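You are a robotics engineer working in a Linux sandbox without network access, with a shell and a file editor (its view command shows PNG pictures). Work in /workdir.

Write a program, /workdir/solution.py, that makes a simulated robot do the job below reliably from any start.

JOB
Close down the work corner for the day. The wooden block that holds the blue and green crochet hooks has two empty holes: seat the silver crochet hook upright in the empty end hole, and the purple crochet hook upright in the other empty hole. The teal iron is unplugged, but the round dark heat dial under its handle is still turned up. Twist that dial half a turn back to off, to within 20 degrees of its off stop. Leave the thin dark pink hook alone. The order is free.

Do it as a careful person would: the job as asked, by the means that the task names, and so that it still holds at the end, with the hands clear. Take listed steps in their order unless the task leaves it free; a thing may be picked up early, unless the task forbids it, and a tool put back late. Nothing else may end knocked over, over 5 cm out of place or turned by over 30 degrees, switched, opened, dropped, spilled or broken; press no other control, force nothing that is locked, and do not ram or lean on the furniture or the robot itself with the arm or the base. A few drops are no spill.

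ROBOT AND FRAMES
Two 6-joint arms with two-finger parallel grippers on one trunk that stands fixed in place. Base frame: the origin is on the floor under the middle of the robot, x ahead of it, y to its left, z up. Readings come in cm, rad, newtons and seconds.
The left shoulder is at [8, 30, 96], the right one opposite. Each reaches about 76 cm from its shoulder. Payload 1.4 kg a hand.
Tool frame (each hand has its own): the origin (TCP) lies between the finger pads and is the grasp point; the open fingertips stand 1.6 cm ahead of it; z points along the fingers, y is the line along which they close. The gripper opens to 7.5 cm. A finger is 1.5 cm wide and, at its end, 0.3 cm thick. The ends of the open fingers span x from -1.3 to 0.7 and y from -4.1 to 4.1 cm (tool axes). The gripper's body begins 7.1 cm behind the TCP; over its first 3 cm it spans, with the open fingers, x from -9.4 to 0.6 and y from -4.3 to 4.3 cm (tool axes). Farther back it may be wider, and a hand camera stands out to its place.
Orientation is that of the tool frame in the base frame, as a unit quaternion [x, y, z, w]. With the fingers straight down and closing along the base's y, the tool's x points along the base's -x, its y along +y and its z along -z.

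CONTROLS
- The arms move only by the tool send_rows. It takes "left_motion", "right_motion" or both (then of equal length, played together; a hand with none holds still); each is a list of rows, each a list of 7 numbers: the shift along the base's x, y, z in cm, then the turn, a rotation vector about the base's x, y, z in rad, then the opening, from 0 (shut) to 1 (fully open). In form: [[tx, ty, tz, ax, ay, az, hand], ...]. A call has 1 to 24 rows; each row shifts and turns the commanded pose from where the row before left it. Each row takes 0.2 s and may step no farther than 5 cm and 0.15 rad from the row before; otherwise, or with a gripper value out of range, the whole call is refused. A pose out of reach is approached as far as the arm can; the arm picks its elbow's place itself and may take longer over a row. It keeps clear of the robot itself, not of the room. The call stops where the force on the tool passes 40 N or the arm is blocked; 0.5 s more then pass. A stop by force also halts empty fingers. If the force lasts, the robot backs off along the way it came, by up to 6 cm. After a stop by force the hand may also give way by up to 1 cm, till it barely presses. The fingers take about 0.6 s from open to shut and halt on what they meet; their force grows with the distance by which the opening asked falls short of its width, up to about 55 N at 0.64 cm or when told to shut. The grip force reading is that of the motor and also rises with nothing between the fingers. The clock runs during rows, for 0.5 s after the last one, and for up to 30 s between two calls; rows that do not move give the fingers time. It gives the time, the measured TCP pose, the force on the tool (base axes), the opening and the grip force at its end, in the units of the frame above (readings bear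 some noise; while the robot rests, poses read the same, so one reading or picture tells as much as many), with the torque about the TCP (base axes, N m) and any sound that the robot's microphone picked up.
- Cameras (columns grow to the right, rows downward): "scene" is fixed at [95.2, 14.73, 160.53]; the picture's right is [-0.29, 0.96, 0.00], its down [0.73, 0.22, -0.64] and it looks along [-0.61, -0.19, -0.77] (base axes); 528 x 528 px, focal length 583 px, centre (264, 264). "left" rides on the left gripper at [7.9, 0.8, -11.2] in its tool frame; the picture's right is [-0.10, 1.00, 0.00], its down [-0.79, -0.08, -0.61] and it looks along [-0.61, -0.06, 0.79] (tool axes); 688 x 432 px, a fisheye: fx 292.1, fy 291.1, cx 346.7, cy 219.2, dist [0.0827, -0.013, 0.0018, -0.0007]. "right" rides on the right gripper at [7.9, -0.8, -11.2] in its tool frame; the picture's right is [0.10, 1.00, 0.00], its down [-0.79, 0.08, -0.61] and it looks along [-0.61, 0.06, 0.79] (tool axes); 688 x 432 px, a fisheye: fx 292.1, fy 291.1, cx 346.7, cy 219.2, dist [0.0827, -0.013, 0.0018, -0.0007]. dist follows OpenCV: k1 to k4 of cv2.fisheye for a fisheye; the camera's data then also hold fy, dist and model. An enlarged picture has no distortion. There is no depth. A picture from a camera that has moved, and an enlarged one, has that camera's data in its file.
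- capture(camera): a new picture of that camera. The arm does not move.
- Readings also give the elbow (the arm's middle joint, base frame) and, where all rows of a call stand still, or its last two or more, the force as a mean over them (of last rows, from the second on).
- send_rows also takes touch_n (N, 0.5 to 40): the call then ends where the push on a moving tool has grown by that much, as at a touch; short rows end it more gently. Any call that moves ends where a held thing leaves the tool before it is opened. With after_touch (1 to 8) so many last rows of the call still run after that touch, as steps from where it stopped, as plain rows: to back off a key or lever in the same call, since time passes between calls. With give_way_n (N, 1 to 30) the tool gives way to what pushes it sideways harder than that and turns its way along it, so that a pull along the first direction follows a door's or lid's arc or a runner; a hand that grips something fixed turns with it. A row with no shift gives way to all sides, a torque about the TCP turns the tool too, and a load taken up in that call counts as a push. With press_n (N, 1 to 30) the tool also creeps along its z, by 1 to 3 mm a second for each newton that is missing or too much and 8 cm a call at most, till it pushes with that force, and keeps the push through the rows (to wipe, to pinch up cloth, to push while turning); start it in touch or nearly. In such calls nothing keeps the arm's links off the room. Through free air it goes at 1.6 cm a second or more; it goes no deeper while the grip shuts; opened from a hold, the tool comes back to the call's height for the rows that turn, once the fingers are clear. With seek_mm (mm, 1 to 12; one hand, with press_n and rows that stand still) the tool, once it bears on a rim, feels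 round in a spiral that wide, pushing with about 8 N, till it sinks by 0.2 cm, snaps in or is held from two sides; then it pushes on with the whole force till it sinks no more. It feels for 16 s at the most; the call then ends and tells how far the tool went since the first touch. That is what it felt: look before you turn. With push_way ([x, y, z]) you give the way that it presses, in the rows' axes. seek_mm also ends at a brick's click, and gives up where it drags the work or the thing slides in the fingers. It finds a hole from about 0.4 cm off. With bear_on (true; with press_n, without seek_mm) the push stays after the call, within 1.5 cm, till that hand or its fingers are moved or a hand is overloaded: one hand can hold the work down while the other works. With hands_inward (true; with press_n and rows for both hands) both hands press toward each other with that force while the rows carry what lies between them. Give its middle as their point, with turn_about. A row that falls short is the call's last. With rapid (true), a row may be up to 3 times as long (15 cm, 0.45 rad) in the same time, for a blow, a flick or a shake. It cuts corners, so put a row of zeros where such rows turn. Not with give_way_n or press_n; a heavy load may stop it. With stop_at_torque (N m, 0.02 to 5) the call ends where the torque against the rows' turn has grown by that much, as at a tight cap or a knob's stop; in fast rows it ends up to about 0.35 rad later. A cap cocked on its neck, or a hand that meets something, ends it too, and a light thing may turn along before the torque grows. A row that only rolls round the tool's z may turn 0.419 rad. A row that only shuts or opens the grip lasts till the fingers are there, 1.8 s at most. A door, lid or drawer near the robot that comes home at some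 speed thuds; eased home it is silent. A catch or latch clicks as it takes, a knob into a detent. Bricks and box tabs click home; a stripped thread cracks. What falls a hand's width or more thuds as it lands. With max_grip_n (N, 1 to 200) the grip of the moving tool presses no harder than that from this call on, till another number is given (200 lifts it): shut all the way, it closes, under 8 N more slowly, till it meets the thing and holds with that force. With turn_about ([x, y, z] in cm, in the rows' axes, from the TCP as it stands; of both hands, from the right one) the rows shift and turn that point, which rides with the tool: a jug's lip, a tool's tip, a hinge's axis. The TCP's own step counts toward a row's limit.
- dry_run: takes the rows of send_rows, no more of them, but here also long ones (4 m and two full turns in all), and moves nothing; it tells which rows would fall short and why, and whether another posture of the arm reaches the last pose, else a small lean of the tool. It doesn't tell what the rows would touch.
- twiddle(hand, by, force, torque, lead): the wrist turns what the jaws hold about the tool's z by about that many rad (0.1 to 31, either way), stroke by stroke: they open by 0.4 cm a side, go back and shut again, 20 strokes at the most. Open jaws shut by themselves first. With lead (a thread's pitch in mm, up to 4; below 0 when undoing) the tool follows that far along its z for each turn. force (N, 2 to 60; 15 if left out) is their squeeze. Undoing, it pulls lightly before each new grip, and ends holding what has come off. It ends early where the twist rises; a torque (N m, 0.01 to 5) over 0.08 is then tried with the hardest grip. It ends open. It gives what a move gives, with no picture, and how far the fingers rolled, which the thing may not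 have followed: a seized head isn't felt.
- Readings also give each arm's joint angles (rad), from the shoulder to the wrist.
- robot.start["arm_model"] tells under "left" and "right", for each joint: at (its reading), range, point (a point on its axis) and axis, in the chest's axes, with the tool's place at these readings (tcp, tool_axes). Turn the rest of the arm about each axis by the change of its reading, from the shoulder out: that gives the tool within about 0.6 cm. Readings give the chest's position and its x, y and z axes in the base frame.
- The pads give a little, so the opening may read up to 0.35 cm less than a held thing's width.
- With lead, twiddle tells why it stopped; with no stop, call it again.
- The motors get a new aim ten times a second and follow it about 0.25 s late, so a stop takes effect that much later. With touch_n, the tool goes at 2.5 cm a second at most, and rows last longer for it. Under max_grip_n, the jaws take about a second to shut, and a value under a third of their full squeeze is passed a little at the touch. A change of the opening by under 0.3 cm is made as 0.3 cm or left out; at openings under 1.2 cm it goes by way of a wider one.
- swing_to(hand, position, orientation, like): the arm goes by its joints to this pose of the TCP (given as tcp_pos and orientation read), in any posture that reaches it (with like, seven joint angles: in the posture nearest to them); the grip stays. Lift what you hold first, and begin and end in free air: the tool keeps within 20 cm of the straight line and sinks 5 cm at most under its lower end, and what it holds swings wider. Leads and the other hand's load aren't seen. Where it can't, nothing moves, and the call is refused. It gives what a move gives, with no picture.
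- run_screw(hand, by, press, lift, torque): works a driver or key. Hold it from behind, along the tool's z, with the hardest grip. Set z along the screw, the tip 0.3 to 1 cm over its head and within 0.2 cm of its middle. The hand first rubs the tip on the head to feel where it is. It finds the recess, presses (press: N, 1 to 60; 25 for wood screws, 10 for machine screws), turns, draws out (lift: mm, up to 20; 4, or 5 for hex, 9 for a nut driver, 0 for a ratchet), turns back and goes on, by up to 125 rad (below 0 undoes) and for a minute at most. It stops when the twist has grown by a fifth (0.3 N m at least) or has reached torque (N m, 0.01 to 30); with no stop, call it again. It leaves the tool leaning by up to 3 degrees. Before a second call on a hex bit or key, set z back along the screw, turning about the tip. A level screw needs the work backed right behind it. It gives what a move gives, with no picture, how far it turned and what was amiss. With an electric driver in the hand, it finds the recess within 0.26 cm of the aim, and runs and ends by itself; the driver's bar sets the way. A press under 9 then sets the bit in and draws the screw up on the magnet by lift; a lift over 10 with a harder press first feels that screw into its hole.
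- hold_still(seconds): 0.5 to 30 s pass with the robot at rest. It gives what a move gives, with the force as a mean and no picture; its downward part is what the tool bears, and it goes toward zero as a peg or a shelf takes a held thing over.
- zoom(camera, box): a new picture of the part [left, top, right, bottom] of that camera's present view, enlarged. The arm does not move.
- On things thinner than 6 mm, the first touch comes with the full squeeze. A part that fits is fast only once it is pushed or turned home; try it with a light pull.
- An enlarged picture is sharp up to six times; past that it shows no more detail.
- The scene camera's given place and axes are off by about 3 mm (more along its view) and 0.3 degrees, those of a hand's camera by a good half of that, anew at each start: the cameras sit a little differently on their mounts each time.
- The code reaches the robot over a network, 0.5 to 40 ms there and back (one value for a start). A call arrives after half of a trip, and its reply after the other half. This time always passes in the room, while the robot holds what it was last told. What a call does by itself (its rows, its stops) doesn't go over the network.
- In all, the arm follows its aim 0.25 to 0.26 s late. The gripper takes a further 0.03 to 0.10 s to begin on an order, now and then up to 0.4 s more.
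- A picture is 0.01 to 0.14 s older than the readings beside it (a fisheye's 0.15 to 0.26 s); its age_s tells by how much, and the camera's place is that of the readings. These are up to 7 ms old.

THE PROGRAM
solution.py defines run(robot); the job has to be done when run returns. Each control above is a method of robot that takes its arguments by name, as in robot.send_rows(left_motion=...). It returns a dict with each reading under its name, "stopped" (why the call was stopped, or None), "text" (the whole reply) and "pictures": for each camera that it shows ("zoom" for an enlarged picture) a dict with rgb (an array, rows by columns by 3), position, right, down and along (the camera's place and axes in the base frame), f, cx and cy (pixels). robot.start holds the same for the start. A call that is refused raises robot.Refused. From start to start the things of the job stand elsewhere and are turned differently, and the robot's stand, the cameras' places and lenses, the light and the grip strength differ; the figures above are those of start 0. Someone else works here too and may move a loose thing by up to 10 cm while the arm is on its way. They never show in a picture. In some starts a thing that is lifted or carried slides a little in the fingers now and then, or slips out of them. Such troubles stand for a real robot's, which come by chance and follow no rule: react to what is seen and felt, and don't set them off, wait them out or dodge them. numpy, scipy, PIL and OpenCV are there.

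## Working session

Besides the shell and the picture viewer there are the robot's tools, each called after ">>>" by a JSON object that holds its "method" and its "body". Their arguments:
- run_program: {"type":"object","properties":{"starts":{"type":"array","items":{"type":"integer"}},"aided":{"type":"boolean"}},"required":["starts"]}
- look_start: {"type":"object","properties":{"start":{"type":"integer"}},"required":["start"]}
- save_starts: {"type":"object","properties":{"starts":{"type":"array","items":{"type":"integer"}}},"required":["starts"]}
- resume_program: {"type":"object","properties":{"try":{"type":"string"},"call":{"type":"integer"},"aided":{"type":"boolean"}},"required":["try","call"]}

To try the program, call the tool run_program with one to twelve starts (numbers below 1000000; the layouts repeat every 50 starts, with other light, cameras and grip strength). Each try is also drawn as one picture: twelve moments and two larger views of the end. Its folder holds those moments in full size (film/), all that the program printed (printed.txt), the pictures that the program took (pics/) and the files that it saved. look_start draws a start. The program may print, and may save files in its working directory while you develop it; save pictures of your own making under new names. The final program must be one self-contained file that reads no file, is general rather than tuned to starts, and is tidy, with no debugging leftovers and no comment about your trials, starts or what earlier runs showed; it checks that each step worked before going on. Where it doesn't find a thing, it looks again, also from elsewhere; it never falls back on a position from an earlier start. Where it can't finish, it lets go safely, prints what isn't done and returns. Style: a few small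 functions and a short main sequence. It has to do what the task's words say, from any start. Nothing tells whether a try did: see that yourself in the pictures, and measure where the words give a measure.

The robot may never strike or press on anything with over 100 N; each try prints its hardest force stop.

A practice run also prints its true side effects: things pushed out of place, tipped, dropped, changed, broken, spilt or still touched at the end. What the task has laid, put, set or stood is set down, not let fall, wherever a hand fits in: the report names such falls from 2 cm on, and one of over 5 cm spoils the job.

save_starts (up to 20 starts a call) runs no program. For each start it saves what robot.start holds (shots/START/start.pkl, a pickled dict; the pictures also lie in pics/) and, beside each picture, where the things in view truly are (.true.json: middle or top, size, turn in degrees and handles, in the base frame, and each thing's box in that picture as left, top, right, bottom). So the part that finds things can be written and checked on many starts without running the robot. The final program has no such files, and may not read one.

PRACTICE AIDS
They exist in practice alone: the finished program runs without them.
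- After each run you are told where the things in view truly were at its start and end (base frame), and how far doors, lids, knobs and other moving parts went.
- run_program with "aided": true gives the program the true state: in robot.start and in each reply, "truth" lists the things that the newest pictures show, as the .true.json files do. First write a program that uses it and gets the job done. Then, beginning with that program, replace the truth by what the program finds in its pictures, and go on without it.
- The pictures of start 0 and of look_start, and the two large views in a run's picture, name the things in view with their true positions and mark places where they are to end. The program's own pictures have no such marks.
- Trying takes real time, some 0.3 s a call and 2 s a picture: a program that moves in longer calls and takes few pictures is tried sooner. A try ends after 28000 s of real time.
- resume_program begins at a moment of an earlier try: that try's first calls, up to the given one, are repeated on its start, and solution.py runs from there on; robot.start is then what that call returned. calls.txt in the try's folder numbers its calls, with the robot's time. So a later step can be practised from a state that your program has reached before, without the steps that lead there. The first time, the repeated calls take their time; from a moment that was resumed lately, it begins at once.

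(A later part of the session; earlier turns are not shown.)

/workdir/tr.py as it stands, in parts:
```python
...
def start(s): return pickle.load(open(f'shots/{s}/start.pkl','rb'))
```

View /workdir/my/m0.png

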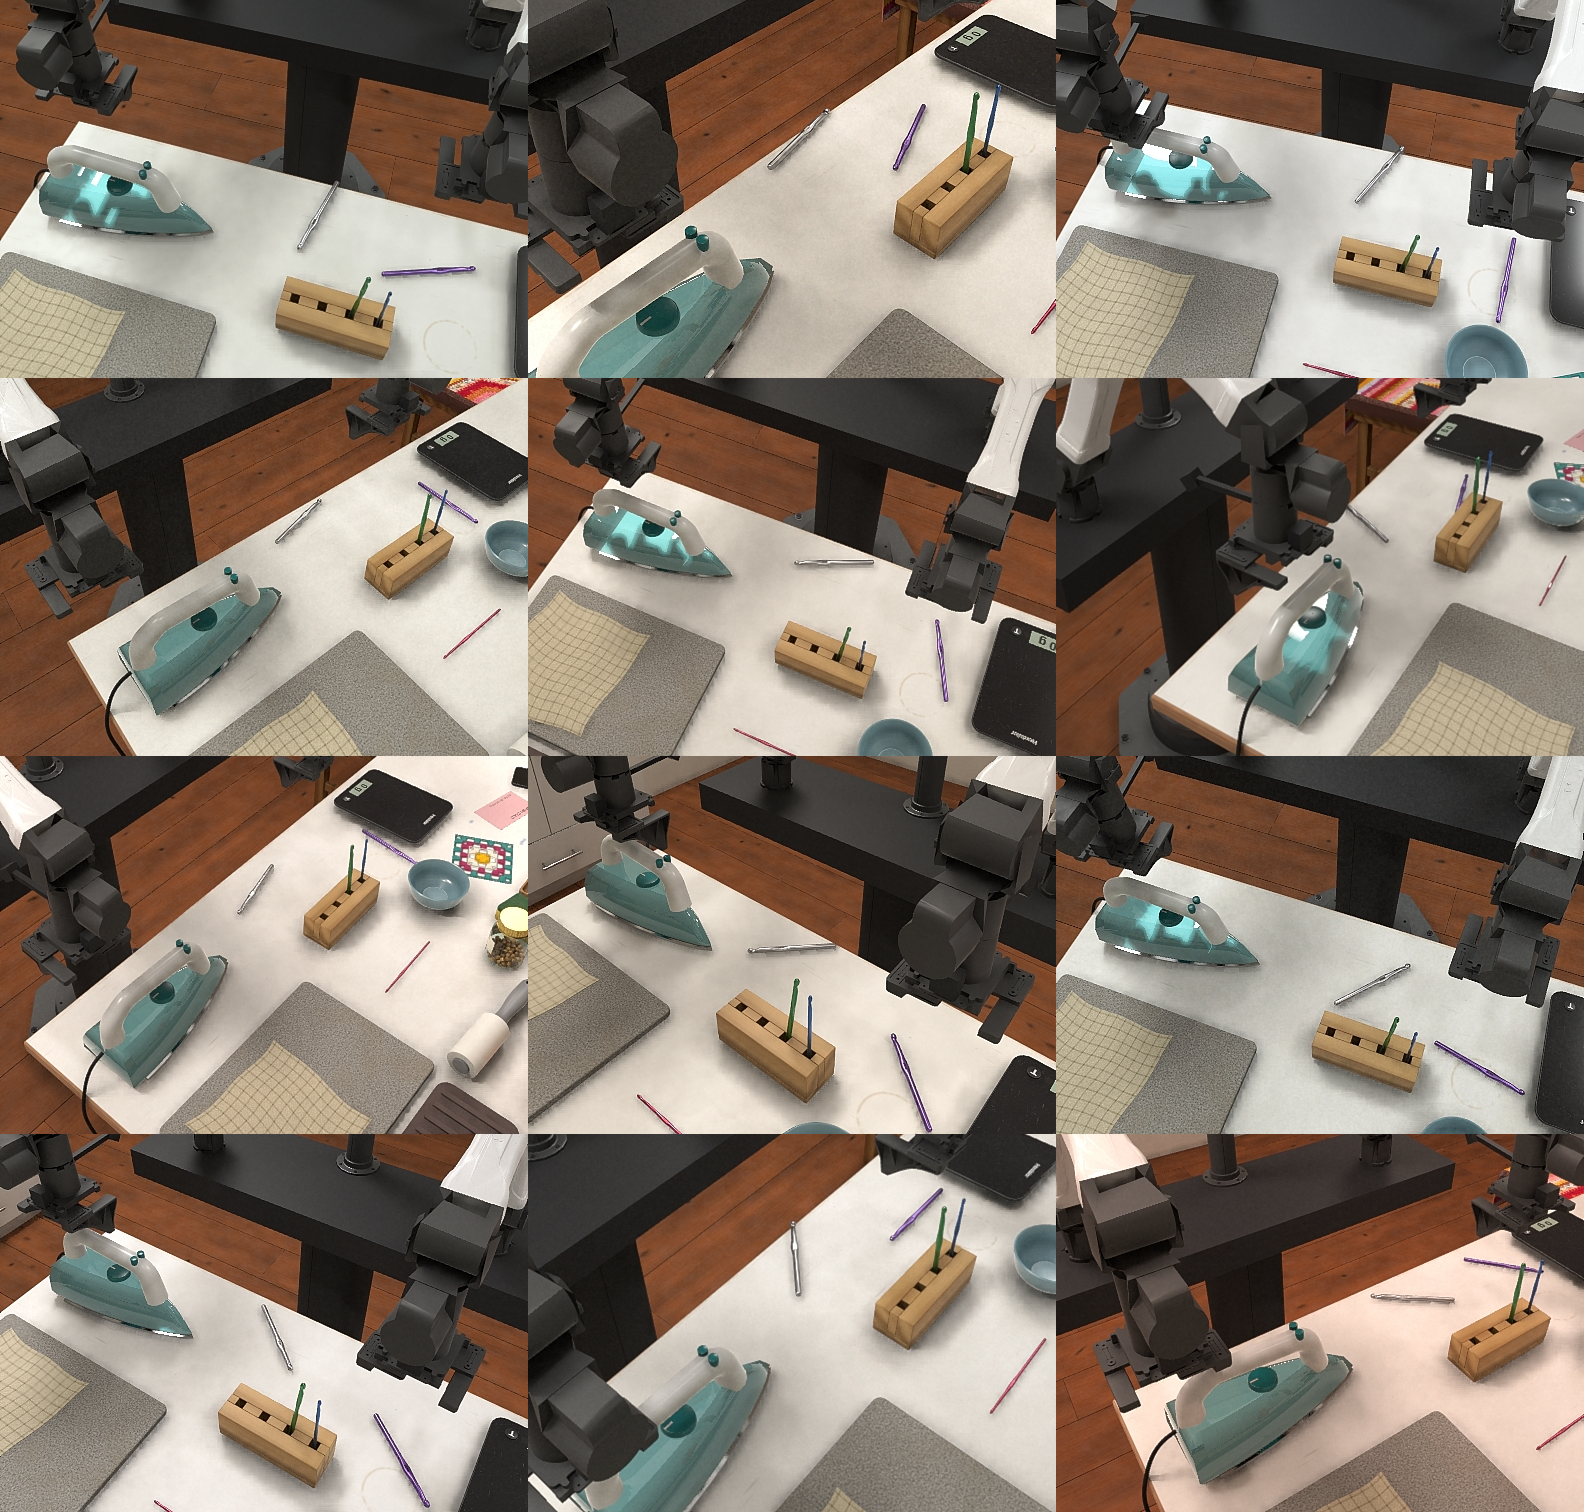

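```bash
cd /workdir; cat > solution.py <<'E'
import numpy as np
def proj(c,p):
    d=np.array(p)-c['position']; z=d@c['along']
    return np.array([c['cx']+c['f']*(d@c['right'])/z,c['cy']+c['f']*(d@c['down'])/z]),z
def run(robot):
    s=robot.start; c=s['pictures']['scene']
    print([m for m in dir(robot) if not m.startswith('_')])
    T=s['truth']
    print(T)
    T=T['things'] if isinstance(T,dict) else T
    for t in T:
        if t['name'] in ('iron heat dial','iron','hook stand') or (t['name']=='crochet hook' and t['size'][1]>1.0):
            (u,v),z=proj(c,t['centre']); h=c['f']/z*{'iron':16,'iron heat dial':5}.get(t['name'],9)
            try:
                r=robot.zoom(camera='scene',box=[max(0,u-h),max(0,v-h),min(528,u+h),min(528,v+h)])
                print(t['name'],r['text'],{k:(v if k!='rgb' else v.shape) for k,v in r['pictures']['zoom'].items()})
            except robot.Refused as e: print(e)
    r=robot.send_rows(left_motion=[[0,0,3,0,0,0,1]]*4,right_motion=[[0,0,3,0,0,0,1]]*4)
    print(r['text'],r.keys(),r['pictures'].keys())
    r=robot.zoom(camera='right',box=[240,100,480,340]);print({k:(v if k!='rgb' else v.shape) for k,v in r['pictures']['zoom'].items()})
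    r=robot.dry_run(left_motion=[[10,0,0,0,0,0,1],[60,0,0,0,0,0,1]]);print(r)
E
```

```text
(no output)
```

>>> {"method": "run_program", "body": {"starts": [1], "aided": true}}

```text
start 1: the program ran to its end; ended at 2 s after 8 calls; force stops 0; side effects: none; picture: runs/004_start1/film.png
truly, at the start (base frame, cm): iron heat dial middle [48.0, -27.5, 81.9], turned to 180.0 degrees (shut 0.0, open 270.0); crochet hook middle [34.3, 7.3, 74.4], turned 100.0 degrees; fourth hook slot top [57.0, 4.0, 75.0], turned -90.0 degrees; crochet hook middle [45.1, 17.9, 74.4], turned -70.0 degrees; third hook slot top [57.0, 8.0, 75.0], turned -90.0 degrees; iron middle [48.0, -26.0, 81.6], turned -90.0 degrees; yarn scale tare button middle [38.4, 38.5, 75.9], slid to -0.0 (shut 0.0, open 0.2); yarn scale middle [47.0, 44.0, 74.9], turned -90.0 degrees; crochet hook middle [57.0, 16.0, 82.5], turned 9.0 degrees; crochet hook middle [56.5, 12.5, 82.4], turned 136.0 degrees; hook stand middle [57.0, 10.0, 76.7], turned -90.0 degrees; bead bowl middle [68.0, 26.0, 76.6], turned -90.0 degrees; granny square middle [70.0, 42.0, 74.3], its own corners [[62.1, 45.0, 74.3], [67.0, 34.1, 74.3], [77.9, 39.0, 74.3], [73.0, 49.9, 74.3]], 100% lying open; cotton lining middle [74.5, -30.4, 75.3], its own corners [[64.6, -19.7, 75.3], [63.5, -39.1, 75.3], [83.1, -40.4, 75.7], [84.3, -21.0, 75.3]], 100% lying open; felt pressing mat middle [74.0, -24.5, 74.6], turned -90.0 degrees; crochet hook middle [73.0, 8.0, 74.2], turned -90.0 degrees
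truly, at the end (base frame, cm): iron heat dial middle [48.0, -27.5, 81.9], turned to 180.0 degrees (shut 0.0, open 270.0); crochet hook middle [34.3, 7.3, 74.4], turned 100.0 degrees; fourth hook slot top [57.0, 4.0, 75.0], turned -90.0 degrees; crochet hook middle [45.1, 17.9, 74.4], turned -70.0 degrees; third hook slot top [57.0, 8.0, 75.0], turned -90.0 degrees; iron middle [48.0, -26.0, 81.6], turned -90.0 degrees; yarn scale tare button middle [38.4, 38.5, 75.9], slid to -0.0 (shut 0.0, open 0.2); crochet hook middle [57.0, 16.0, 82.5], turned 9.0 degrees; yarn scale middle [47.0, 44.0, 74.9], turned -90.0 degrees; crochet hook middle [56.5, 12.5, 82.4], turned 136.0 degrees; hook stand middle [57.0, 10.0, 76.7], turned -90.0 degrees; bead bowl middle [68.0, 26.0, 76.6], turned -90.0 degrees; granny square middle [70.0, 42.0, 74.3], its own corners [[62.1, 45.0, 74.3], [67.0, 34.1, 74.3], [77.9, 39.0, 74.3], [73.0, 49.9, 74.3]], 100% lying open; cotton lining middle [74.5, -30.4, 75.3], its own corners [[64.6, -19.7, 75.3], [63.5, -39.1, 75.3], [83.1, -40.4, 75.7], [84.3, -21.0, 75.3]], 100% lying open; felt pressing mat middle [74.0, -24.5, 74.6], turned -90.0 degrees
truly, parts that move: iron heat dial turns from 0 (shut) to 270 (open) degrees: 180 at the start, 180 to 180 on the way, 180 at the end; yarn scale tare button slides from 0 (shut) to 2 (open) mm: -0 at the start, -0 to -0 on the way, -0 at the end
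oulder); short by 8.8 cm and 0.0 rad; no clear posture reaches the last pose from here)', 'truth': [{'name': 'iron heat dial', 'centre': [48.0, -27.5, 81.9], 'handles': [[48.0, -27.5, 82.0]], 'moves': 'turns', 'axis': [0.0, 0.0, -1.0], 'pivot': [48.0, -27.5, 81.4], 'now': 180.0, 'shut_open': [0.0, 270.0]}, {'name': 'crochet hook', 'centre': [34.3, 7.3, 74.4], 'size': [14.9, 1.2, 0.9], 'yaw': 100.0, 'tilt': 0, 'foot_top_z': [74.0, 74.9]}, {'name': 'fourth hook slot', 'top': [57.0, 4.0, 75.0], 'size': [1.3, 1.3], 'yaw': -90.0}, {'name': 'crochet hook', 'centre': [45.1, 17.9, 74.4], 'size': [14.9, 1.1, 0.8], 'yaw': -70.0, 'tilt': 0, 'foot_top_z': [74.0, 74.8]}, {'name': 'third hook slot', 'top': [57.0, 8.0, 75.0], 'size': [1.3, 1.3], 'yaw': -90.0}, {'name': 'iron', 'centre': [48.0, -26.0, 81.6], 'size': [28.0, 11.5, 15.1], 'yaw': -90.0, 'tilt': 0, 'foot_top_z': [74.0, 89.1], 'handles': [[48.0, -27.0, 86.9]]}, {'name': 'yarn scale tare button', 'centre': [38.4, 38.5, 75.9], 'handles': [[38.4, 38.5, 76.1]], 'moves': 'slides', 'axis': [0.0, 0.0, -1.0], 'now': -0.0, 'shut_open': [0.0, 0.2]}, {'name': 'crochet hook', 'centre': [57.0, 16.0, 82.5], 'size': [14.9, 0.7, 0.5], 'yaw': 9.0, 'tilt': 90, 'foot_top_z': [75.0, 89.9]}, {'name': 'yarn scale', 'centre': [47.0, 44.0, 74.9], 'size': [17.0, 22.0, 1.8], 'yaw': -90.0, 'tilt': 0, 'foot_top_z': [74.0, 75.8]}, {'name': 'crochet hook', 'centre': [56.5, 12.5, 82.4], 'size': [14.9, 0.9, 0.7], 'yaw': 136.0, 'tilt': 94, 'foot_top_z': [75.0, 89.9]}, {'name': 'hook stand', 'centre': [57.0, 10.0, 76.7], 'size': [16.0, 6.0, 5.5], 'yaw': -90.0, 'tilt': 0, 'foot_top_z': [74.0, 79.5]}, {'name': 'bead bowl', 'centre': [68.0, 26.0, 76.6], 'size': [11.6, 11.3, 5.1], 'yaw': -90.0, 'tilt': 0, 'foot_top_z': [74.0, 79.1]}, {'name': 'granny square', 'centre':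 [70.0, 42.0, 74.3], 'corners': [[77.9, 39.0, 74.3], [73.0, 49.9, 74.3], [62.1, 45.0, 74.3], [67.0, 34.1, 74.3]], 'top_z': 74.3, 'own_corners': [[62.1, 45.0, 74.3], [67.0, 34.1, 74.3], [77.9, 39.0, 74.3], [73.0, 49.9, 74.3]], 'lies_open': 1.0}, {'name': 'cotton lining', 'centre': [74.5, -30.4, 75.3], 'corners': [[84.3, -21.0, 75.3], [64.6, -19.7, 75.3], [63.5, -39.1, 75.3], [83.1, -40.4, 75.7]], 'top_z': 75.7, 'own_corners': [[64.6, -19.7, 75.3], [63.5, -39.1, 75.3], [83.1, -40.4, 75.7], [84.3, -21.0, 75.3]], 'lies_open': 1.0}, {'name': 'felt pressing mat', 'centre': [74.0, -24.5, 74.6], 'size': [36.0, 26.0, 1.2], 'yaw': -90.0, 'tilt': 0, 'foot_top_z': [74.0, 75.2]}], 'pictures': {}}
```

```bash
cd /workdir; ls runs/004_start1 runs/004_start1/*/; cat runs/004_start1/calls.txt; cut -c1-1500 runs/004_start1/printed.txt | grep -v "^\[{'name"; python3 -c "
import cv2,glob
for f in sorted(glob.glob('runs/004_start1/pics/*.png')): print(f,cv2.imread(f).shape)"
```

```text
runs/004_start1:
calls.txt
film
film.png
pics
printed.txt
solution.py

runs/004_start1/film/:
00_0s.png
01_0s.png
02_0s.png
03_0s.png
04_0s.png
05_0s.png
06_2s.png
07_2s.png
08_2s.png
09_2s.png
10_2s.png
11_2s.png

runs/004_start1/pics/:
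000_left.json
000_left.png
000_right.json
000_right.png
000_scene.json
000_scene.png
001_zoom.json
001_zoom.png
002_zoom.json
002_zoom.png
003_zoom.json
003_zoom.png
004_zoom.json
004_zoom.png
005_zoom.json
005_zoom.png
007_zoom.json
007_zoom.png
1 0.1 s zoom
2 0.1 s zoom
3 0.1 s zoom
4 0.1 s zoom
5 0.1 s zoom
6 1.5 s send_rows
7 1.5 s zoom
8 1.5 s dry_run
['Refused', 'start']
iron heat dial 4.94 times; it has an f, cx and cy of its own {'position': array([ 85.72, -49.43, 138.69]), 'right': array([0.728 , 0.6856, 0.    ]), 'down': array([ 0.4229, -0.4491, -0.7871]), 'along': array([-0.5396,  0.573 , -0.6169]), 'f': 3585.9, 'cx': 919.8, 'cy': -733.2, 'age_s': 0.038, 'rgb': (528, 528, 3)}
crochet hook 4.04 times; it has an f, cx and cy of its own {'position': array([ 85.72, -49.43, 138.69]), 'right': array([0.728 , 0.6856, 0.    ]), 'down': array([ 0.4229, -0.4491, -0.7871]), 'along': array([-0.5396,  0.573 , -0.6169]), 'f': 2930.2, 'cx': 221.2, 'cy': 164.8, 'age_s': 0.034, 'rgb': (528, 528, 3)}
crochet hook 4.05 times; it has an f, cx and cy of its own {'position': array([ 85.72, -49.43, 138.69]), 'right': array([0.728 , 0.6856, 0.    ]), 'down': array([ 0.4229, -0.4491, -0.7871]), 'along': array([-0.5396,  0.573 , -0.6169]), 'f': 2939.2, 'cx': -222.9, 'cy': 170.6, 'age_s': 0.054, 'rgb': (528, 528, 3)}
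iron 1.69 times; it has an f, cx and cy of its own {'position': array([ 85.72, -49.43, 138.69]), 'right': array([0.728 , 0.6856, 0.    ]), 'down': array([ 0.4229, -0.4491, -0.7871]), 'along': array([-0.5396,  0.573 , -0.6169]), 'f': 1225.9, 'cx': 446.2, 'cy': 81.8, 'age_s': 0.041, 'rgb': (528, 528, 3)}
hook stand 3.55 times; it has an f, cx and cy of its own {'position': array([ 85.72, -49.43, 138.69]), 'right': array([0.728 , 0.6856, 0.    ]), 'down': array([ 0.4229, -0.4491, -0.7871]), 'along': array([-0.5396,  0.573 , -0.6169]), 'f': 2575.5, 'cx': -317.8, 'cy': -28.1, 'age_s': 0.028, 'rgb': (528, 528, 3)}
t: 1.5
left_tcp_pos: [39.66, 29.85, 100.4]
left_orientation: [0.005, 1.0, 0.001, -0.001]
left_wrist_force: [-6.1, 0.7, -3.6]
left_torque: [0.02, -0.06, -0.01]
left_gripper_width: 7.5
left_gripper_force: 0.1
left_joint angles: [0.005, 0.442, 0.0, 1.187, 1.515, 1.573, -0.005]
left_elbow: [19.3, 29.91, 119.91]
right_tcp_pos: [39.54, -29.9, 100.36]
right_orientation: [-0.004, 1.0, -0.003, 0.0]
right_wrist_force: [-8.1, -0.1, -4.5]
right_torque: [-0.02, -0.07, 0.02]
right_gripper_width: 7.5
right_gripper_force: 0.0
right_joint angles: [0.007, 0.435, 0.0, 1.199, 1.508, 1.578, -0.002]
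right_elbow: [19.09, -29.89, 119.92]
left joints allow a turn about the tool's z of: [2.094, -2.094]
right joints allow a turn about the tool's z of: [2.094, -2.094]
chest position: [0.01, 0.0, 96.0]
chest axes: [[1.0, 0.0, 0.0], [0.0, 1.0, 0.0], [0.0, 0.0, 1.0]] dict_keys(['stopped', 'text', 't', 'left_tcp_pos', 'left_orientation', 'left_wrist_force', 'left_torque', 'left_gripper_width', 'left_gripper_force', 'left_joint angles', 'left_elbow', 'right_tcp_pos', 'right_orientation', 'right_wrist_force', 'right_torque', 'right_gripper_width', 'right_gripper_force', 'right_joint angles', 'right_elbow', "left joints allow a turn about the tool's z of", "right joints allow a turn about the tool's z of", 'chest position', 'chest axes', 'truth', 'pictures']) dict_keys([])
{'position': array([ 31.77, -30.82, 111.62]), 'right': array([-0.1066,  0.9943, -0.0052]), 'down': array([0.7863, 0.0875, 0.6115]), 'along': array([ 0.6085,  0.0611, -0.7912]), 'f': 753.0, 'cx': 302.5, 'cy': 341.4, 'age_s': 0.223, 'rgb': (688, 688, 3)}
{'stopped': None, 'text': 'left hand would fall short: row 1, 2 (row 1: joint 4 at its end (1 is at the shoulder); short by 8.8 cm and 0.0 rad; no clear posture reaches the last pose from here)', 'left hand would fall short': 'row 1, 2 (row 1: joint 4 at its end (1 is at the shoulder); short by 8.8 cm and 0.0 rad; no clear posture reaches the last pose from here)', 'truth': [{'name': 'iron heat dial', 'centre': [48.0, -27.5, 81.9], 'handles': [[48.0, -27.5, 82.0]], 'moves': 'turns', 'axis': [0.0, 0.0, -1.0], 'pivot': [48.0, -27.5, 81.4], 'now': 180.0, 'shut_open': [0.0, 270.0]}, {'name': 'crochet hook', 'centre': [34.3, 7.3, 74.4], 'size': [14.9, 1.2, 0.9], 'yaw': 100.0, 'tilt': 0, 'foot_top_z': [74.0, 74.9]}, {'name': 'fourth hook slot', 'top': [57.0, 4.0, 75.0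], 'size': [1.3, 1.3], 'yaw': -90.0}, {'name': 'crochet hook', 'centre': [45.1, 17.9, 74.4], 'size': [14.9, 1.1, 0.8], 'yaw': -70.0, 'tilt': 0, 'foot_top_z': [74.0, 74.8]}, {'name': 'third hook slot', 'top': [57.0, 8.0, 75.0], 'size': [1.3, 1.3], 'yaw': -90.0}, {'name': 'iron', 'centre': [48.0, -26.0, 81.6], 'size': [28.0, 11.5, 15.1], 'yaw': -90.0, 'tilt': 0, 'foot_top_z': [74.0, 89.1], 'handles': [[48.0, -27.0, 86.9]]}, {'name': 'yarn scale tare button', 'centre': [38.4, 38.5, 75.9], 'handles': [[38.4, 38.5, 76.1]], 'moves': 'slides', 'axis': [0.0, 0.0, -1.0], 'now': -0.0, 'shut_open': [0.0, 0.2]}, {'name': 'crochet hook', 'centre': [57.0, 16.0, 82.5], 'size': [14.9, 0.7, 0.5], 'yaw': 9.0, 'tilt': 90, 'foot_top_z': [
runs/004_start1/pics/000_left.png (432, 688, 3)
runs/004_start1/pics/000_right.png (432, 688, 3)
runs/004_start1/pics/000_scene.png (528, 528, 3)
runs/004_start1/pics/001_zoom.png (528, 528, 3)
runs/004_start1/pics/002_zoom.png (528, 528, 3)
runs/004_start1/pics/003_zoom.png (528, 528, 3)
runs/004_start1/pics/004_zoom.png (528, 528, 3)
runs/004_start1/pics/005_zoom.png (528, 528, 3)
runs/004_start1/pics/007_zoom.png (688, 688, 3)
```

View /workdir/runs/004_start1/film.png

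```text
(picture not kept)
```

```bash
cd /workdir; cat > mont.py <<'E'
import sys,cv2,numpy as np
def mont(files,out,cols=3,h=528):
    ims=[]
    for f in files:
        im=cv2.imread(f) if isinstance(f,str) else f
        im=cv2.resize(im,(int(im.shape[1]*h/im.shape[0]),h),interpolation=cv2.INTER_AREA if h<im.shape[0] else cv2.INTER_CUBIC)
        if isinstance(f,str): cv2.putText(im,'/'.join(f.split('/')[-3::2])[-32:],(3,12),0,0.4,(0,0,255),1)
        ims.append(im)
    w=max(i.shape[1] for i in ims)
    ims=[np.pad(i,((0,0),(0,w-i.shape[1]),(0,0))) for i in ims]
    while len(ims)%cols: ims.append(ims[0]*0)
    cv2.imwrite(out,np.vstack([np.hstack(ims[i:i+cols]) for i in range(0,len(ims),cols)]))
if __name__=='__main__':
    mont(sys.argv[4:],sys.argv[1],int(sys.argv[2]),int(sys.argv[3]))
E
python3 mont.py my/a.png 3 528 runs/004_start1/pics/*zoom.png
```

```text
(no output)
```

View /workdir/my/a.png

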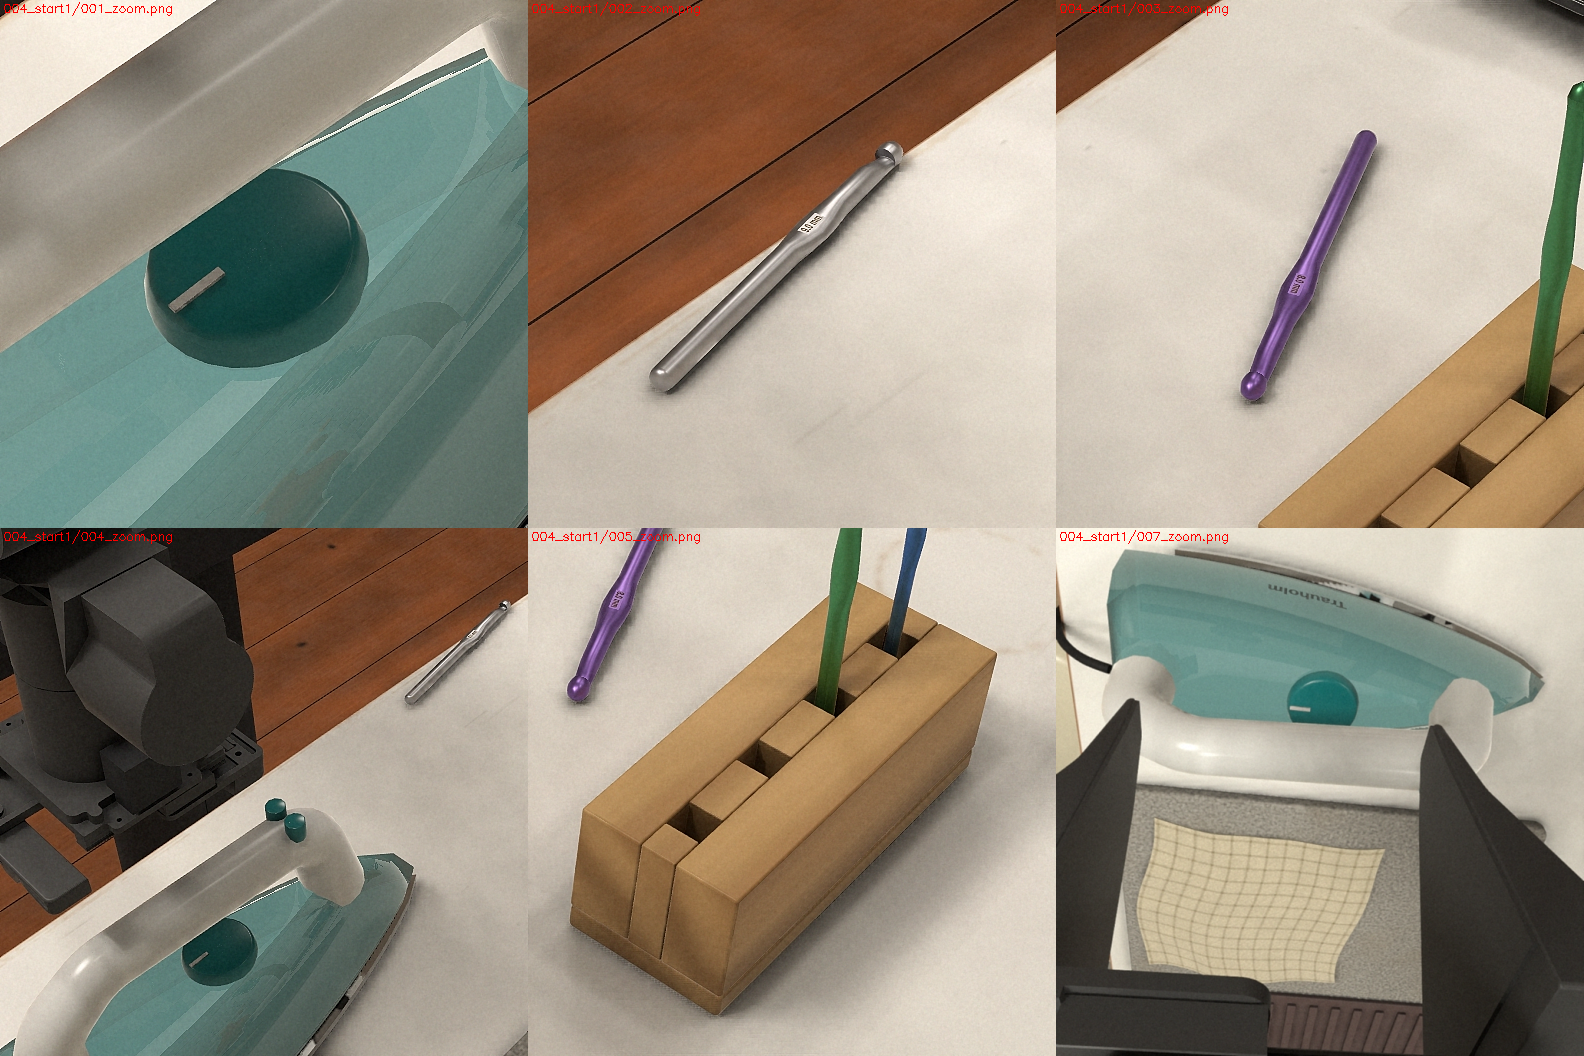

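```bash
cd /workdir; cat > lib0.py <<'E'
import numpy as np, cv2
from scipy.spatial.transform import Rotation as Rot
np.set_printoptions(precision=2,suppress=True,linewidth=200)
def unit(v): v=np.asarray(v,float); return v/np.linalg.norm(v)
def frame(z,x):
    z=unit(z); x=unit(np.asarray(x,float)-z*(z@x)); return np.column_stack([x,np.cross(z,x),z])
def rv(v): return Rot.from_rotvec(v).as_matrix()
def proj(c,p):
    d=np.atleast_2d(p)-c['position']
    x,y,z=d@c['right'],d@c['down'],d@c['along']
    if c.get('model')=='fisheye':
        r=np.hypot(x,y)+1e-9; t=np.arctan2(r,z); k=c['dist']
        td=t*(1+k[0]*t**2+k[1]*t**4+k[2]*t**6+k[3]*t**8)
        return np.c_[c['cx']+c['f']*td*x/r,c['cy']+c['fy']*td*y/r]
    return np.c_[c['cx']+c['f']*x/z,c['cy']+c['f']*y/z]
LO=np.array([-2.58,-1.535,0.035,-1.535,0.035,-2.059]);HI=np.array([3.02,2.059,3.054,1.535,3.106,2.059])
def ik(hand,p,R):
    "generic sign conventions: yaw about +z, side about normal, roll about tool z"
    base=np.array([6,30 if hand=='left' else -30,96.])
    W=p+R@[-4.33,0,-16.69]-base
    yaw=np.arctan2(W[1],W[0]); e=np.array([np.cos(yaw),np.sin(yaw),0]); n=np.array([-e[1],e[0],0])
    z=R[:,2]; side=np.arcsin(np.clip(z@n,-1,1)); pitch=np.arctan2(z@e,z[2])%(2*np.pi)
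    d=e*np.sin(pitch)+np.array([0,0,np.cos(pitch)])
    x0=np.cross(n,d); roll=np.arctan2(np.cross(x0,R[:,0])@z,x0@R[:,0])
    J=W-7.38*d; r,h=J@e-2,J[2]; L1,L2=26.4,25.23
    c=(r*r+h*h-L1*L1-L2*L2)/(2*L1*L2)
    if abs(c)>1: return None
    b=np.arccos(c); q2=np.arctan2(r,h)-np.arctan2(L2*np.sin(b),L1+L2*np.cos(b)); q3=b+0.2403
    return np.array([yaw,q2,q3,pitch-q2-q3,np.pi/2+side,roll])
def margin(hand,p,R):
    q=ik(hand,np.asarray(p,float),R)
    return -9 if q is None else min((q-LO).min(),(HI-q).min(),q[2]-0.45)
class Bot:
    def __init__(s,robot):
        s.r=robot; s.last=robot.start; s.cmd={h:s.pose(h) for h in('left','right')}; s.open={h:min(1,s.last[h+'_gripper_width']/7.5) for h in('left','right')}
        s.scene=robot.start['pictures'].get('scene') or robot.capture(camera='scene')['pictures']['scene']
    def pose(s,h): return np.array(s.last[h+'_tcp_pos']),Rot.from_quat(s.last[h+'_orientation']).as_matrix()
    def rows(s,h,rows,**k):
        s.last=s.r.send_rows(**{h+'_motion':[[float(v) for v in r] for r in rows]},**k); return s.last
    def move(s,h,p=None,R=None,g=None,step=3,turn=0.13,rest=0,**k):
        p0,R0=s.cmd[h]; p=p0 if p is None else np.array(p,float); R=R0 if R is None else R
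        if g is not None: s.open[h]=g
        w=Rot.from_matrix(R@R0.T).as_rotvec(); n=int(max(1,np.ceil(np.linalg.norm(p-p0)/step),np.ceil(np.linalg.norm(w)/turn)))
        rows=[[*((p-p0)/n),*(w/n),s.open[h]]]*n+[[0]*6+[s.open[h]]]*rest
        for i in range(0,len(rows),24):
            r=s.rows(h,rows[i:i+24],**k)
            if r['stopped']: print('STOP',r['stopped']); break
        s.cmd[h]=(p,R) if not r['stopped'] else s.pose(h)
        s.show(h,p,R); return r
    def show(s,h,p,R):
        pm,Rm=s.pose(h); r=s.last
        print(f"t{r['t']}",h,'at',pm,'err',pm-p,np.degrees(Rot.from_matrix(Rm@R.T).as_rotvec()),'F',r[h+'_wrist_force'],'T',r[h+'_torque'],'w',r[h+'_gripper_width'],r[h+'_gripper_force'],'q',r[h+'_joint angles'], r.get('sound',''))
    def szoom(s,p,half):
        c=s.scene;(u,v),=proj(c,p); h=c['f']*half/np.linalg.norm(np.array(p)-c['position'])
        u=np.clip(u,h,528-h);v=np.clip(v,h,528-h)
        return s.r.zoom(camera='scene',box=[u-h,v-h,u+h,v+h])
def thing(r,name): return [t for t in r['truth'] if t['name']==name]
E
cat > e1.py <<'E'
def run(robot):
    b=Bot(robot)
    for h in('left','right'): print(ik(h,*b.pose(h)),b.last[h+'_joint angles'])
    D=frame([0,0,-1],[-1,0,0])
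    b.move('right',[38,-30,98],D)
    P=np.array([42,8,98.])
    b.move('left',[40,30,98],D)
    v=unit(P-b.scene['position'])
    # side view: tool y along the view
    z=unit(np.cross(v,[0,1,0])); z=z if z[2]<0 else -z
    for y in (v,-v):
        R=np.column_stack([np.cross(y,z),y,z]); print(ik('left',P,R))
    b.move('left',P,R,g=0.0,rest=2)
    b.szoom(P-R[:,2]*7,13); b.szoom(P-R[:,2]*3-R[:,0]*2,6)
    print(b.last['text'])
    R=frame(z,v); print(ik('left',P,R))
    b.move('left',P,R,g=0.53,rest=2)
    b.szoom(P-R[:,2]*7,13); b.szoom(P-R[:,2]*3,6)
    robot.capture(camera='left')
    b.move('left',g=0,rest=2)
    robot.capture(camera='left')
    print('small steps')
    for d in [[0,0,0]]*2+[[0.1,0,0]]*5+[[-0.1,0,0]]*5+[[0,0.1,0]]*5+[[0,-0.1,0]]*5+[[0,0,0.1]]*5+[[0,0,-0.1]]*5:
        b.move('left',b.cmd['left'][0]+d)
E
cat lib0.py e1.py > solution.py
```

```text
(no output)
```

>>> {"method": "run_program", "body": {"starts": [0], "aided": true}}

```text
start 0: the program ran to its end; ended at 34 s after 43 calls; force stops 0; side effects: none; picture: runs/005_start0/film.png
truly, at the start (base frame, cm): iron heat dial middle [53.0, -22.5, 81.9], turned to 180.0 degrees (shut 0.0, open 270.0); crochet hook middle [44.7, 8.7, 74.4], turned -13.0 degrees; fourth hook slot top [62.0, 9.0, 75.0], turned -90.0 degrees; crochet hook middle [49.5, 27.6, 74.4], turned 111.0 degrees; third hook slot top [62.0, 13.0, 75.0], turned -90.0 degrees; yarn scale tare button middle [43.4, 43.5, 75.9], slid to -0.0 (shut 0.0, open 0.2); iron middle [53.0, -21.0, 81.6], turned -90.0 degrees; crochet hook middle [62.0, 21.0, 82.5], turned 9.0 degrees; crochet hook middle [61.5, 17.5, 82.4], turned 136.0 degrees; yarn scale middle [52.0, 49.0, 74.9], turned -90.0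 degrees; hook stand middle [62.0, 15.0, 76.7], turned -90.0 degrees; bead bowl middle [73.0, 31.0, 76.6], turned -90.0 degrees; granny square middle [75.0, 47.0, 74.3], its own corners [[67.1, 50.0, 74.3], [72.0, 39.1, 74.3], [82.9, 44.0, 74.3], [78.0, 54.9, 74.3]], 100% lying open; cotton lining middle [79.5, -25.4, 75.3], its own corners [[69.6, -14.7, 75.3], [68.5, -34.1, 75.3], [88.1, -35.4, 75.7], [89.3, -16.0, 75.3]], 100% lying open; felt pressing mat middle [79.0, -19.5, 74.6], turned -90.0 degrees; crochet hook middle [78.0, 13.0, 74.2], turned -90.0 degrees
truly, at the end (base frame, cm): iron heat dial middle [53.0, -22.5, 81.9], turned to 180.0 degrees (shut 0.0, open 270.0); crochet hook middle [44.7, 8.7, 74.4], turned -13.0 degrees; fourth hook slot top [62.0, 9.0, 75.0], turned -90.0 degrees; crochet hook middle [49.5, 27.6, 74.4], turned 111.0 degrees; third hook slot top [62.0, 13.0, 75.0], turned -90.0 degrees; crochet hook middle [61.5, 17.5, 82.4], turned 136.0 degrees; iron middle [53.0, -21.0, 81.6], turned -90.0 degrees; crochet hook middle [62.0, 21.0, 82.5], turned 9.0 degrees; hook stand middle [62.0, 15.0, 76.7], turned -90.0 degrees; yarn scale tare button middle [43.4, 43.5, 75.9], slid to -0.0 (shut 0.0, open 0.2); crochet hook middle [78.0, 13.0, 74.2], turned -90.0 degrees; bead bowl middle [73.0, 31.0, 76.6], turned -90.0 degrees
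truly, parts that move: iron heat dial turns from 0 (shut) to 270 (open) degrees: 180 at the start, 180 to 180 on the way, 180 at the end; yarn scale tare button slides from 0 (shut) to 2 (open) mm: -0 at the start, -0 to -0 on the way, -0 at the end
.88] err [-0.01 -0.05 -0.12] [0.37 0.29 0.03] F [4.0, -4.0, 1.7] T [0.0, 0.0, -0.02] w 0.0 42.6 q [0.686, 0.084, 0.0, 1.915, 0.414, 2.077, 0.569] 
t25.4 left at [41.99  8.23 97.87] err [-0.01  0.03 -0.13] [0.37 0.29 0.03] F [1.3, -0.8, 0.1] T [0.01, -0.02, 0.01] w 0.0 42.8 q [0.688, 0.084, 0.0, 1.915, 0.414, 2.077, 0.569] 
t26.1 left at [41.99  8.22 97.87] err [-0.01  0.12 -0.13] [0.37 0.29 0.03] F [0.0, 0.9, -0.1] T [-0.01, 0.03, 0.02] w 0.0 42.2 q [0.688, 0.086, 0.0, 1.915, 0.414, 2.077, 0.569] 
t26.8 left at [41.94  8.15 97.88] err [-0.06  0.15 -0.12] [ 0.42  0.28 -0.08] F [-0.6, 3.1, -1.9] T [-0.03, -0.01, -0.08] w 0.0 42.3 q [0.689, 0.086, 0.0, 1.915, 0.414, 2.077, 0.569] 
t27.5 left at [41.94  8.18 97.89] err [-0.06  0.18 -0.21] [ 0.42  0.28 -0.08] F [-0.9, 1.8, -1.0] T [-0.01, -0.04, -0.08] w 0.0 42.4 q [0.689, 0.084, 0.0, 1.915, 0.414, 2.077, 0.569] 
t28.2 left at [41.93  8.19 97.91] err [-0.07  0.19 -0.29] [ 0.42  0.44 -0.08] F [-1.0, 1.8, -2.1] T [0.01, 0.0, -0.03] w 0.0 42.2 q [0.689, 0.084, 0.0, 1.913, 0.417, 2.077, 0.569] 
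t28.9 left at [41.91  8.19 97.98] err [-0.09  0.19 -0.32] [ 0.52  0.44 -0.03] F [-0.4, 1.2, -2.2] T [-0.03, -0.05, 0.03] w 0.0 42.2 q [0.689, 0.084, 0.0, 1.909, 0.421, 2.077, 0.569] 
t29.6 left at [41.91  8.2  98.02] err [-0.09  0.2  -0.38] [ 0.52  0.44 -0.03] F [-1.5, 0.3, -2.6] T [-0.04, -0.02, -0.02] w 0.0 42.4 q [0.689, 0.084, 0.0, 1.908, 0.424, 2.077, 0.569] 
t30.5 left at [41.89  8.13 98.17] err [-0.11  0.13 -0.33] [ 0.57  0.54 -0.14] F [-2.3, 4.8, -2.7] T [-0.06, -0.04, -0.06] w 0.0 42.4 q [0.689, 0.086, 0.0, 1.901, 0.431, 2.077, 0.571] 
t31.2 left at [41.93  8.16 98.2 ] err [-0.07  0.16 -0.2 ] [ 0.52  0.44 -0.03] F [0.1, 0.9, -1.7] T [-0.04, -0.02, -0.01] w 0.0 42.7 q [0.689, 0.084, 0.0, 1.901, 0.431, 2.077, 0.569] 
t31.9 left at [41.92  8.15 98.2 ] err [-0.08  0.15 -0.1 ] [ 0.52  0.44 -0.03] F [0.9, -0.4, 0.6] T [0.0, 0.0, 0.0] w 0.0 42.2 q [0.689, 0.084, 0.0, 1.901, 0.431, 2.077, 0.569] 
t32.6 left at [41.93  8.15 98.2 ] err [-0.07  0.15  0.  ] [ 0.52  0.44 -0.03] F [0.1, 0.2, 0.4] T [0.04, 0.05, 0.0] w 0.0 42.5 q [0.689, 0.084, 0.0, 1.901, 0.429, 2.077, 0.569] 
t33.3 left at [41.95  8.12 98.21] err [-0.05  0.12  0.11] [ 0.52  0.44 -0.03] F [0.4, -1.4, 0.3] T [0.02, 0.04, -0.01] w 0.0 41.6 q [0.689, 0.084, 0.0, 1.901, 0.428, 2.077, 0.569] 
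t34.0 left at [42.    8.11 98.15] err [0.   0.11 0.15] [ 0.32  0.18 -0.12] F [1.3, -1.1, 0.7] T [0.05, 0.06, -0.06] w 0.0 42.0 q [0.689, 0.084, 0.0, 1.906, 0.421, 2.077, 0.569]
```

```bash
cd /workdir; cut -c1-200 runs/005_start0/printed.txt | head -44 | grep -v "^right_\|^chest"; python3 mont.py my/a.png 3 440 runs/005_start0/pics/*zoom.png runs/005_start0/pics/0[0-9][1-9]_left.png
```

```text
[-0.    0.46  1.63  1.04  1.56  0.01] [0.003, 0.463, 0.0, 1.628, 1.045, 1.566, -0.005]
[ 0.    0.46  1.63  1.04  1.56 -0.  ] [0.003, 0.468, 0.0, 1.63, 1.042, 1.578, -0.005]
t1.4 right at [ 37.81 -29.99  97.43] err [-0.19  0.01 -0.57] [-0.23  0.92  0.34] F [-1.2, -0.7, -3.8] T [-0.07, -0.06, 0.06] w 7.49 0.1 q [0.002, 0.363, 0.0, 1.419, 1.375, 1.574, -0.005] 
t2.7 left at [39.88 29.92 97.24] err [-0.12 -0.08 -0.76] [-0.23  0.69 -0.34] F [-1.8, -1.2, -3.0] T [-0.01, -0.05, 0.0] w 7.49 0.0 q [0.002, 0.445, 0.0, 1.309, 1.398, 1.567, -0.003] 
[-0.65 -0.07  2.22  0.24  2.05 -2.11]
[-0.84  0.17  1.92  0.38  2.17  0.86]
t6.2 left at [41.96  7.95 97.69] err [-0.04 -0.05 -0.31] [-0.05  0.7   0.28] F [3.0, -2.9, 0.6] T [-0.02, 0.08, -0.02] w 0.0 41.3 q [0.841, 0.187, 0.0, 1.915, 0.391, 2.171, -0.85] 
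t: 6.2
left_tcp_pos: [41.96, 7.95, 97.69]
left_orientation: [0.615, 0.671, 0.281, 0.304]
left_wrist_force: [3.0, -2.9, 0.6]
left_mean force: [3.1, -2.98, 0.91]
left_torque: [-0.02, 0.08, -0.02]
left_gripper_width: 0.0
left_gripper_force: 41.3
left_joint angles: [0.841, 0.187, 0.0, 1.915, 0.391, 2.171, -0.85]
left_elbow: [10.58, 24.88, 121.9]
left joints allow a turn about the tool's z of: [1.047, -2.967]
[-0.69  0.08  1.92  0.41  2.08 -0.58]
t9.7 left at [41.97  7.98 97.77] err [-0.03 -0.02 -0.23] [ 0.83  0.29 -0.14] F [1.0, -2.5, 1.1] T [0.08, 0.02, -0.01] w 3.99 0.1 q [0.695, 0.094, 0.0, 1.909, 0.414, 2.084, 0.567] 
t11.1 left at [41.97  7.95 97.76] err [-0.03 -0.05 -0.24] [0.63 0.4  0.02] F [0.9, -2.7, -0.8] T [0.02, -0.02, 0.0] w 0.0 42.4 q [0.695, 0.094, 0.0, 1.909, 0.415, 2.082, 0.572] 
small steps
t11.8 left at [41.97  7.96 97.77] err [-0.03 -0.04 -0.23] [0.63 0.4  0.02] F [0.7, -1.6, -0.5] T [0.03, -0.01, 0.04] w 0.0 41.9 q [0.695, 0.094, 0.0, 1.909, 0.415, 2.082, 0.572] 
t12.6 left at [41.97  7.96 97.77] err [-0.03 -0.04 -0.23] [0.63 0.4  0.02] F [1.1, -1.6, 0.2] T [-0.01, -0.04, 0.02] w 0.0 42.5 q [0.695, 0.094, 0.0, 1.909, 0.415, 2.082, 0.572] 
t13.3 left at [42.01  8.02 97.76] err [-0.09  0.02 -0.24] [0.63 0.4  0.02] F [1.0, -1.9, -1.1] T [0.01, 0.0, 0.0] w 0.0 42.4 q [0.693, 0.094, 0.0, 1.909, 0.414, 2.082, 0.572] 
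t14.0 left at [42.08  8.07 97.76] err [-0.12  0.07 -0.24] [0.58 0.45 0.12] F [-1.5, -0.3, -1.6] T [0.01, -0.03, 0.04] w 0.0 42.6 q [0.689, 0.094, 0.0, 1.908, 0.414, 2.08, 0.571] 
t14.7 left at [42.08  8.07 97.77] err [-0.22  0.07 -0.23] [0.58 0.45 0.12] F [-0.8, -0.5, -1.3] T [-0.01, 0.03, 0.02] w 0.0 42.0 q [0.689, 0.094, 0.0, 1.908, 0.414, 2.08, 0.572] 
t15.4 left at [42.1   8.09 97.76] err [-0.3   0.09 -0.24] [0.53 0.45 0.22] F [-1.1, 0.6, -0.4] T [0.06, 0.02, 0.03] w 0.0 42.5 q [0.688, 0.094, 0.0, 1.908, 0.414, 2.08, 0.572] 
t16.1 left at [42.16  8.21 97.75] err [-0.34  0.21 -0.25] [0.53 0.45 0.22] F [-1.5, 0.2, -0.4] T [0.01, 0.01, 0.08] w 0.0 42.2 q [0.684, 0.094, 0.0, 1.908, 0.414, 2.077, 0.569] 
t16.8 left at [42.14  8.18 97.76] err [-0.26  0.18 -0.24] [0.53 0.45 0.22] F [-0.9, 0.4, -0.4] T [0.01, 0.03, 0.02] w 0.0 42.2 q [0.686, 0.094, 0.0, 1.908, 0.414, 2.077, 0.569] 
t17.5 left at [42.12  8.13 97.76] err [-0.18  0.13 -0.24] [0.48 0.44 0.07] F [0.2, 0.0, -0.8] T [0.0, 0.02, 0.0] w 0.0 42.2 q [0.686, 0.094, 0.0, 1.908, 0.414, 2.077, 0.571] 
t18.2 left at [42.1   8.1  97.77] err [-0.1   0.1  -0.23] [0.48 0.44 0.07] F [0.0, -0.1, -1.3] T [-0.01, -0.03, 0.01] w 0.0 42.7 q [0.688, 0.094, 0.0, 1.908, 0.414, 2.077, 0.571] 
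t19.0 left at [42.1   8.1  97.77] err [ 0.    0.1  -0.23] [0.48 0.44 0.07] F [1.0, -2.0, 0.1] T [0.02, 0.02, 0.02] w 0.0 42.4 q [0.688, 0.094, 0.0, 1.908, 0.414, 2.077, 0.571] 
```

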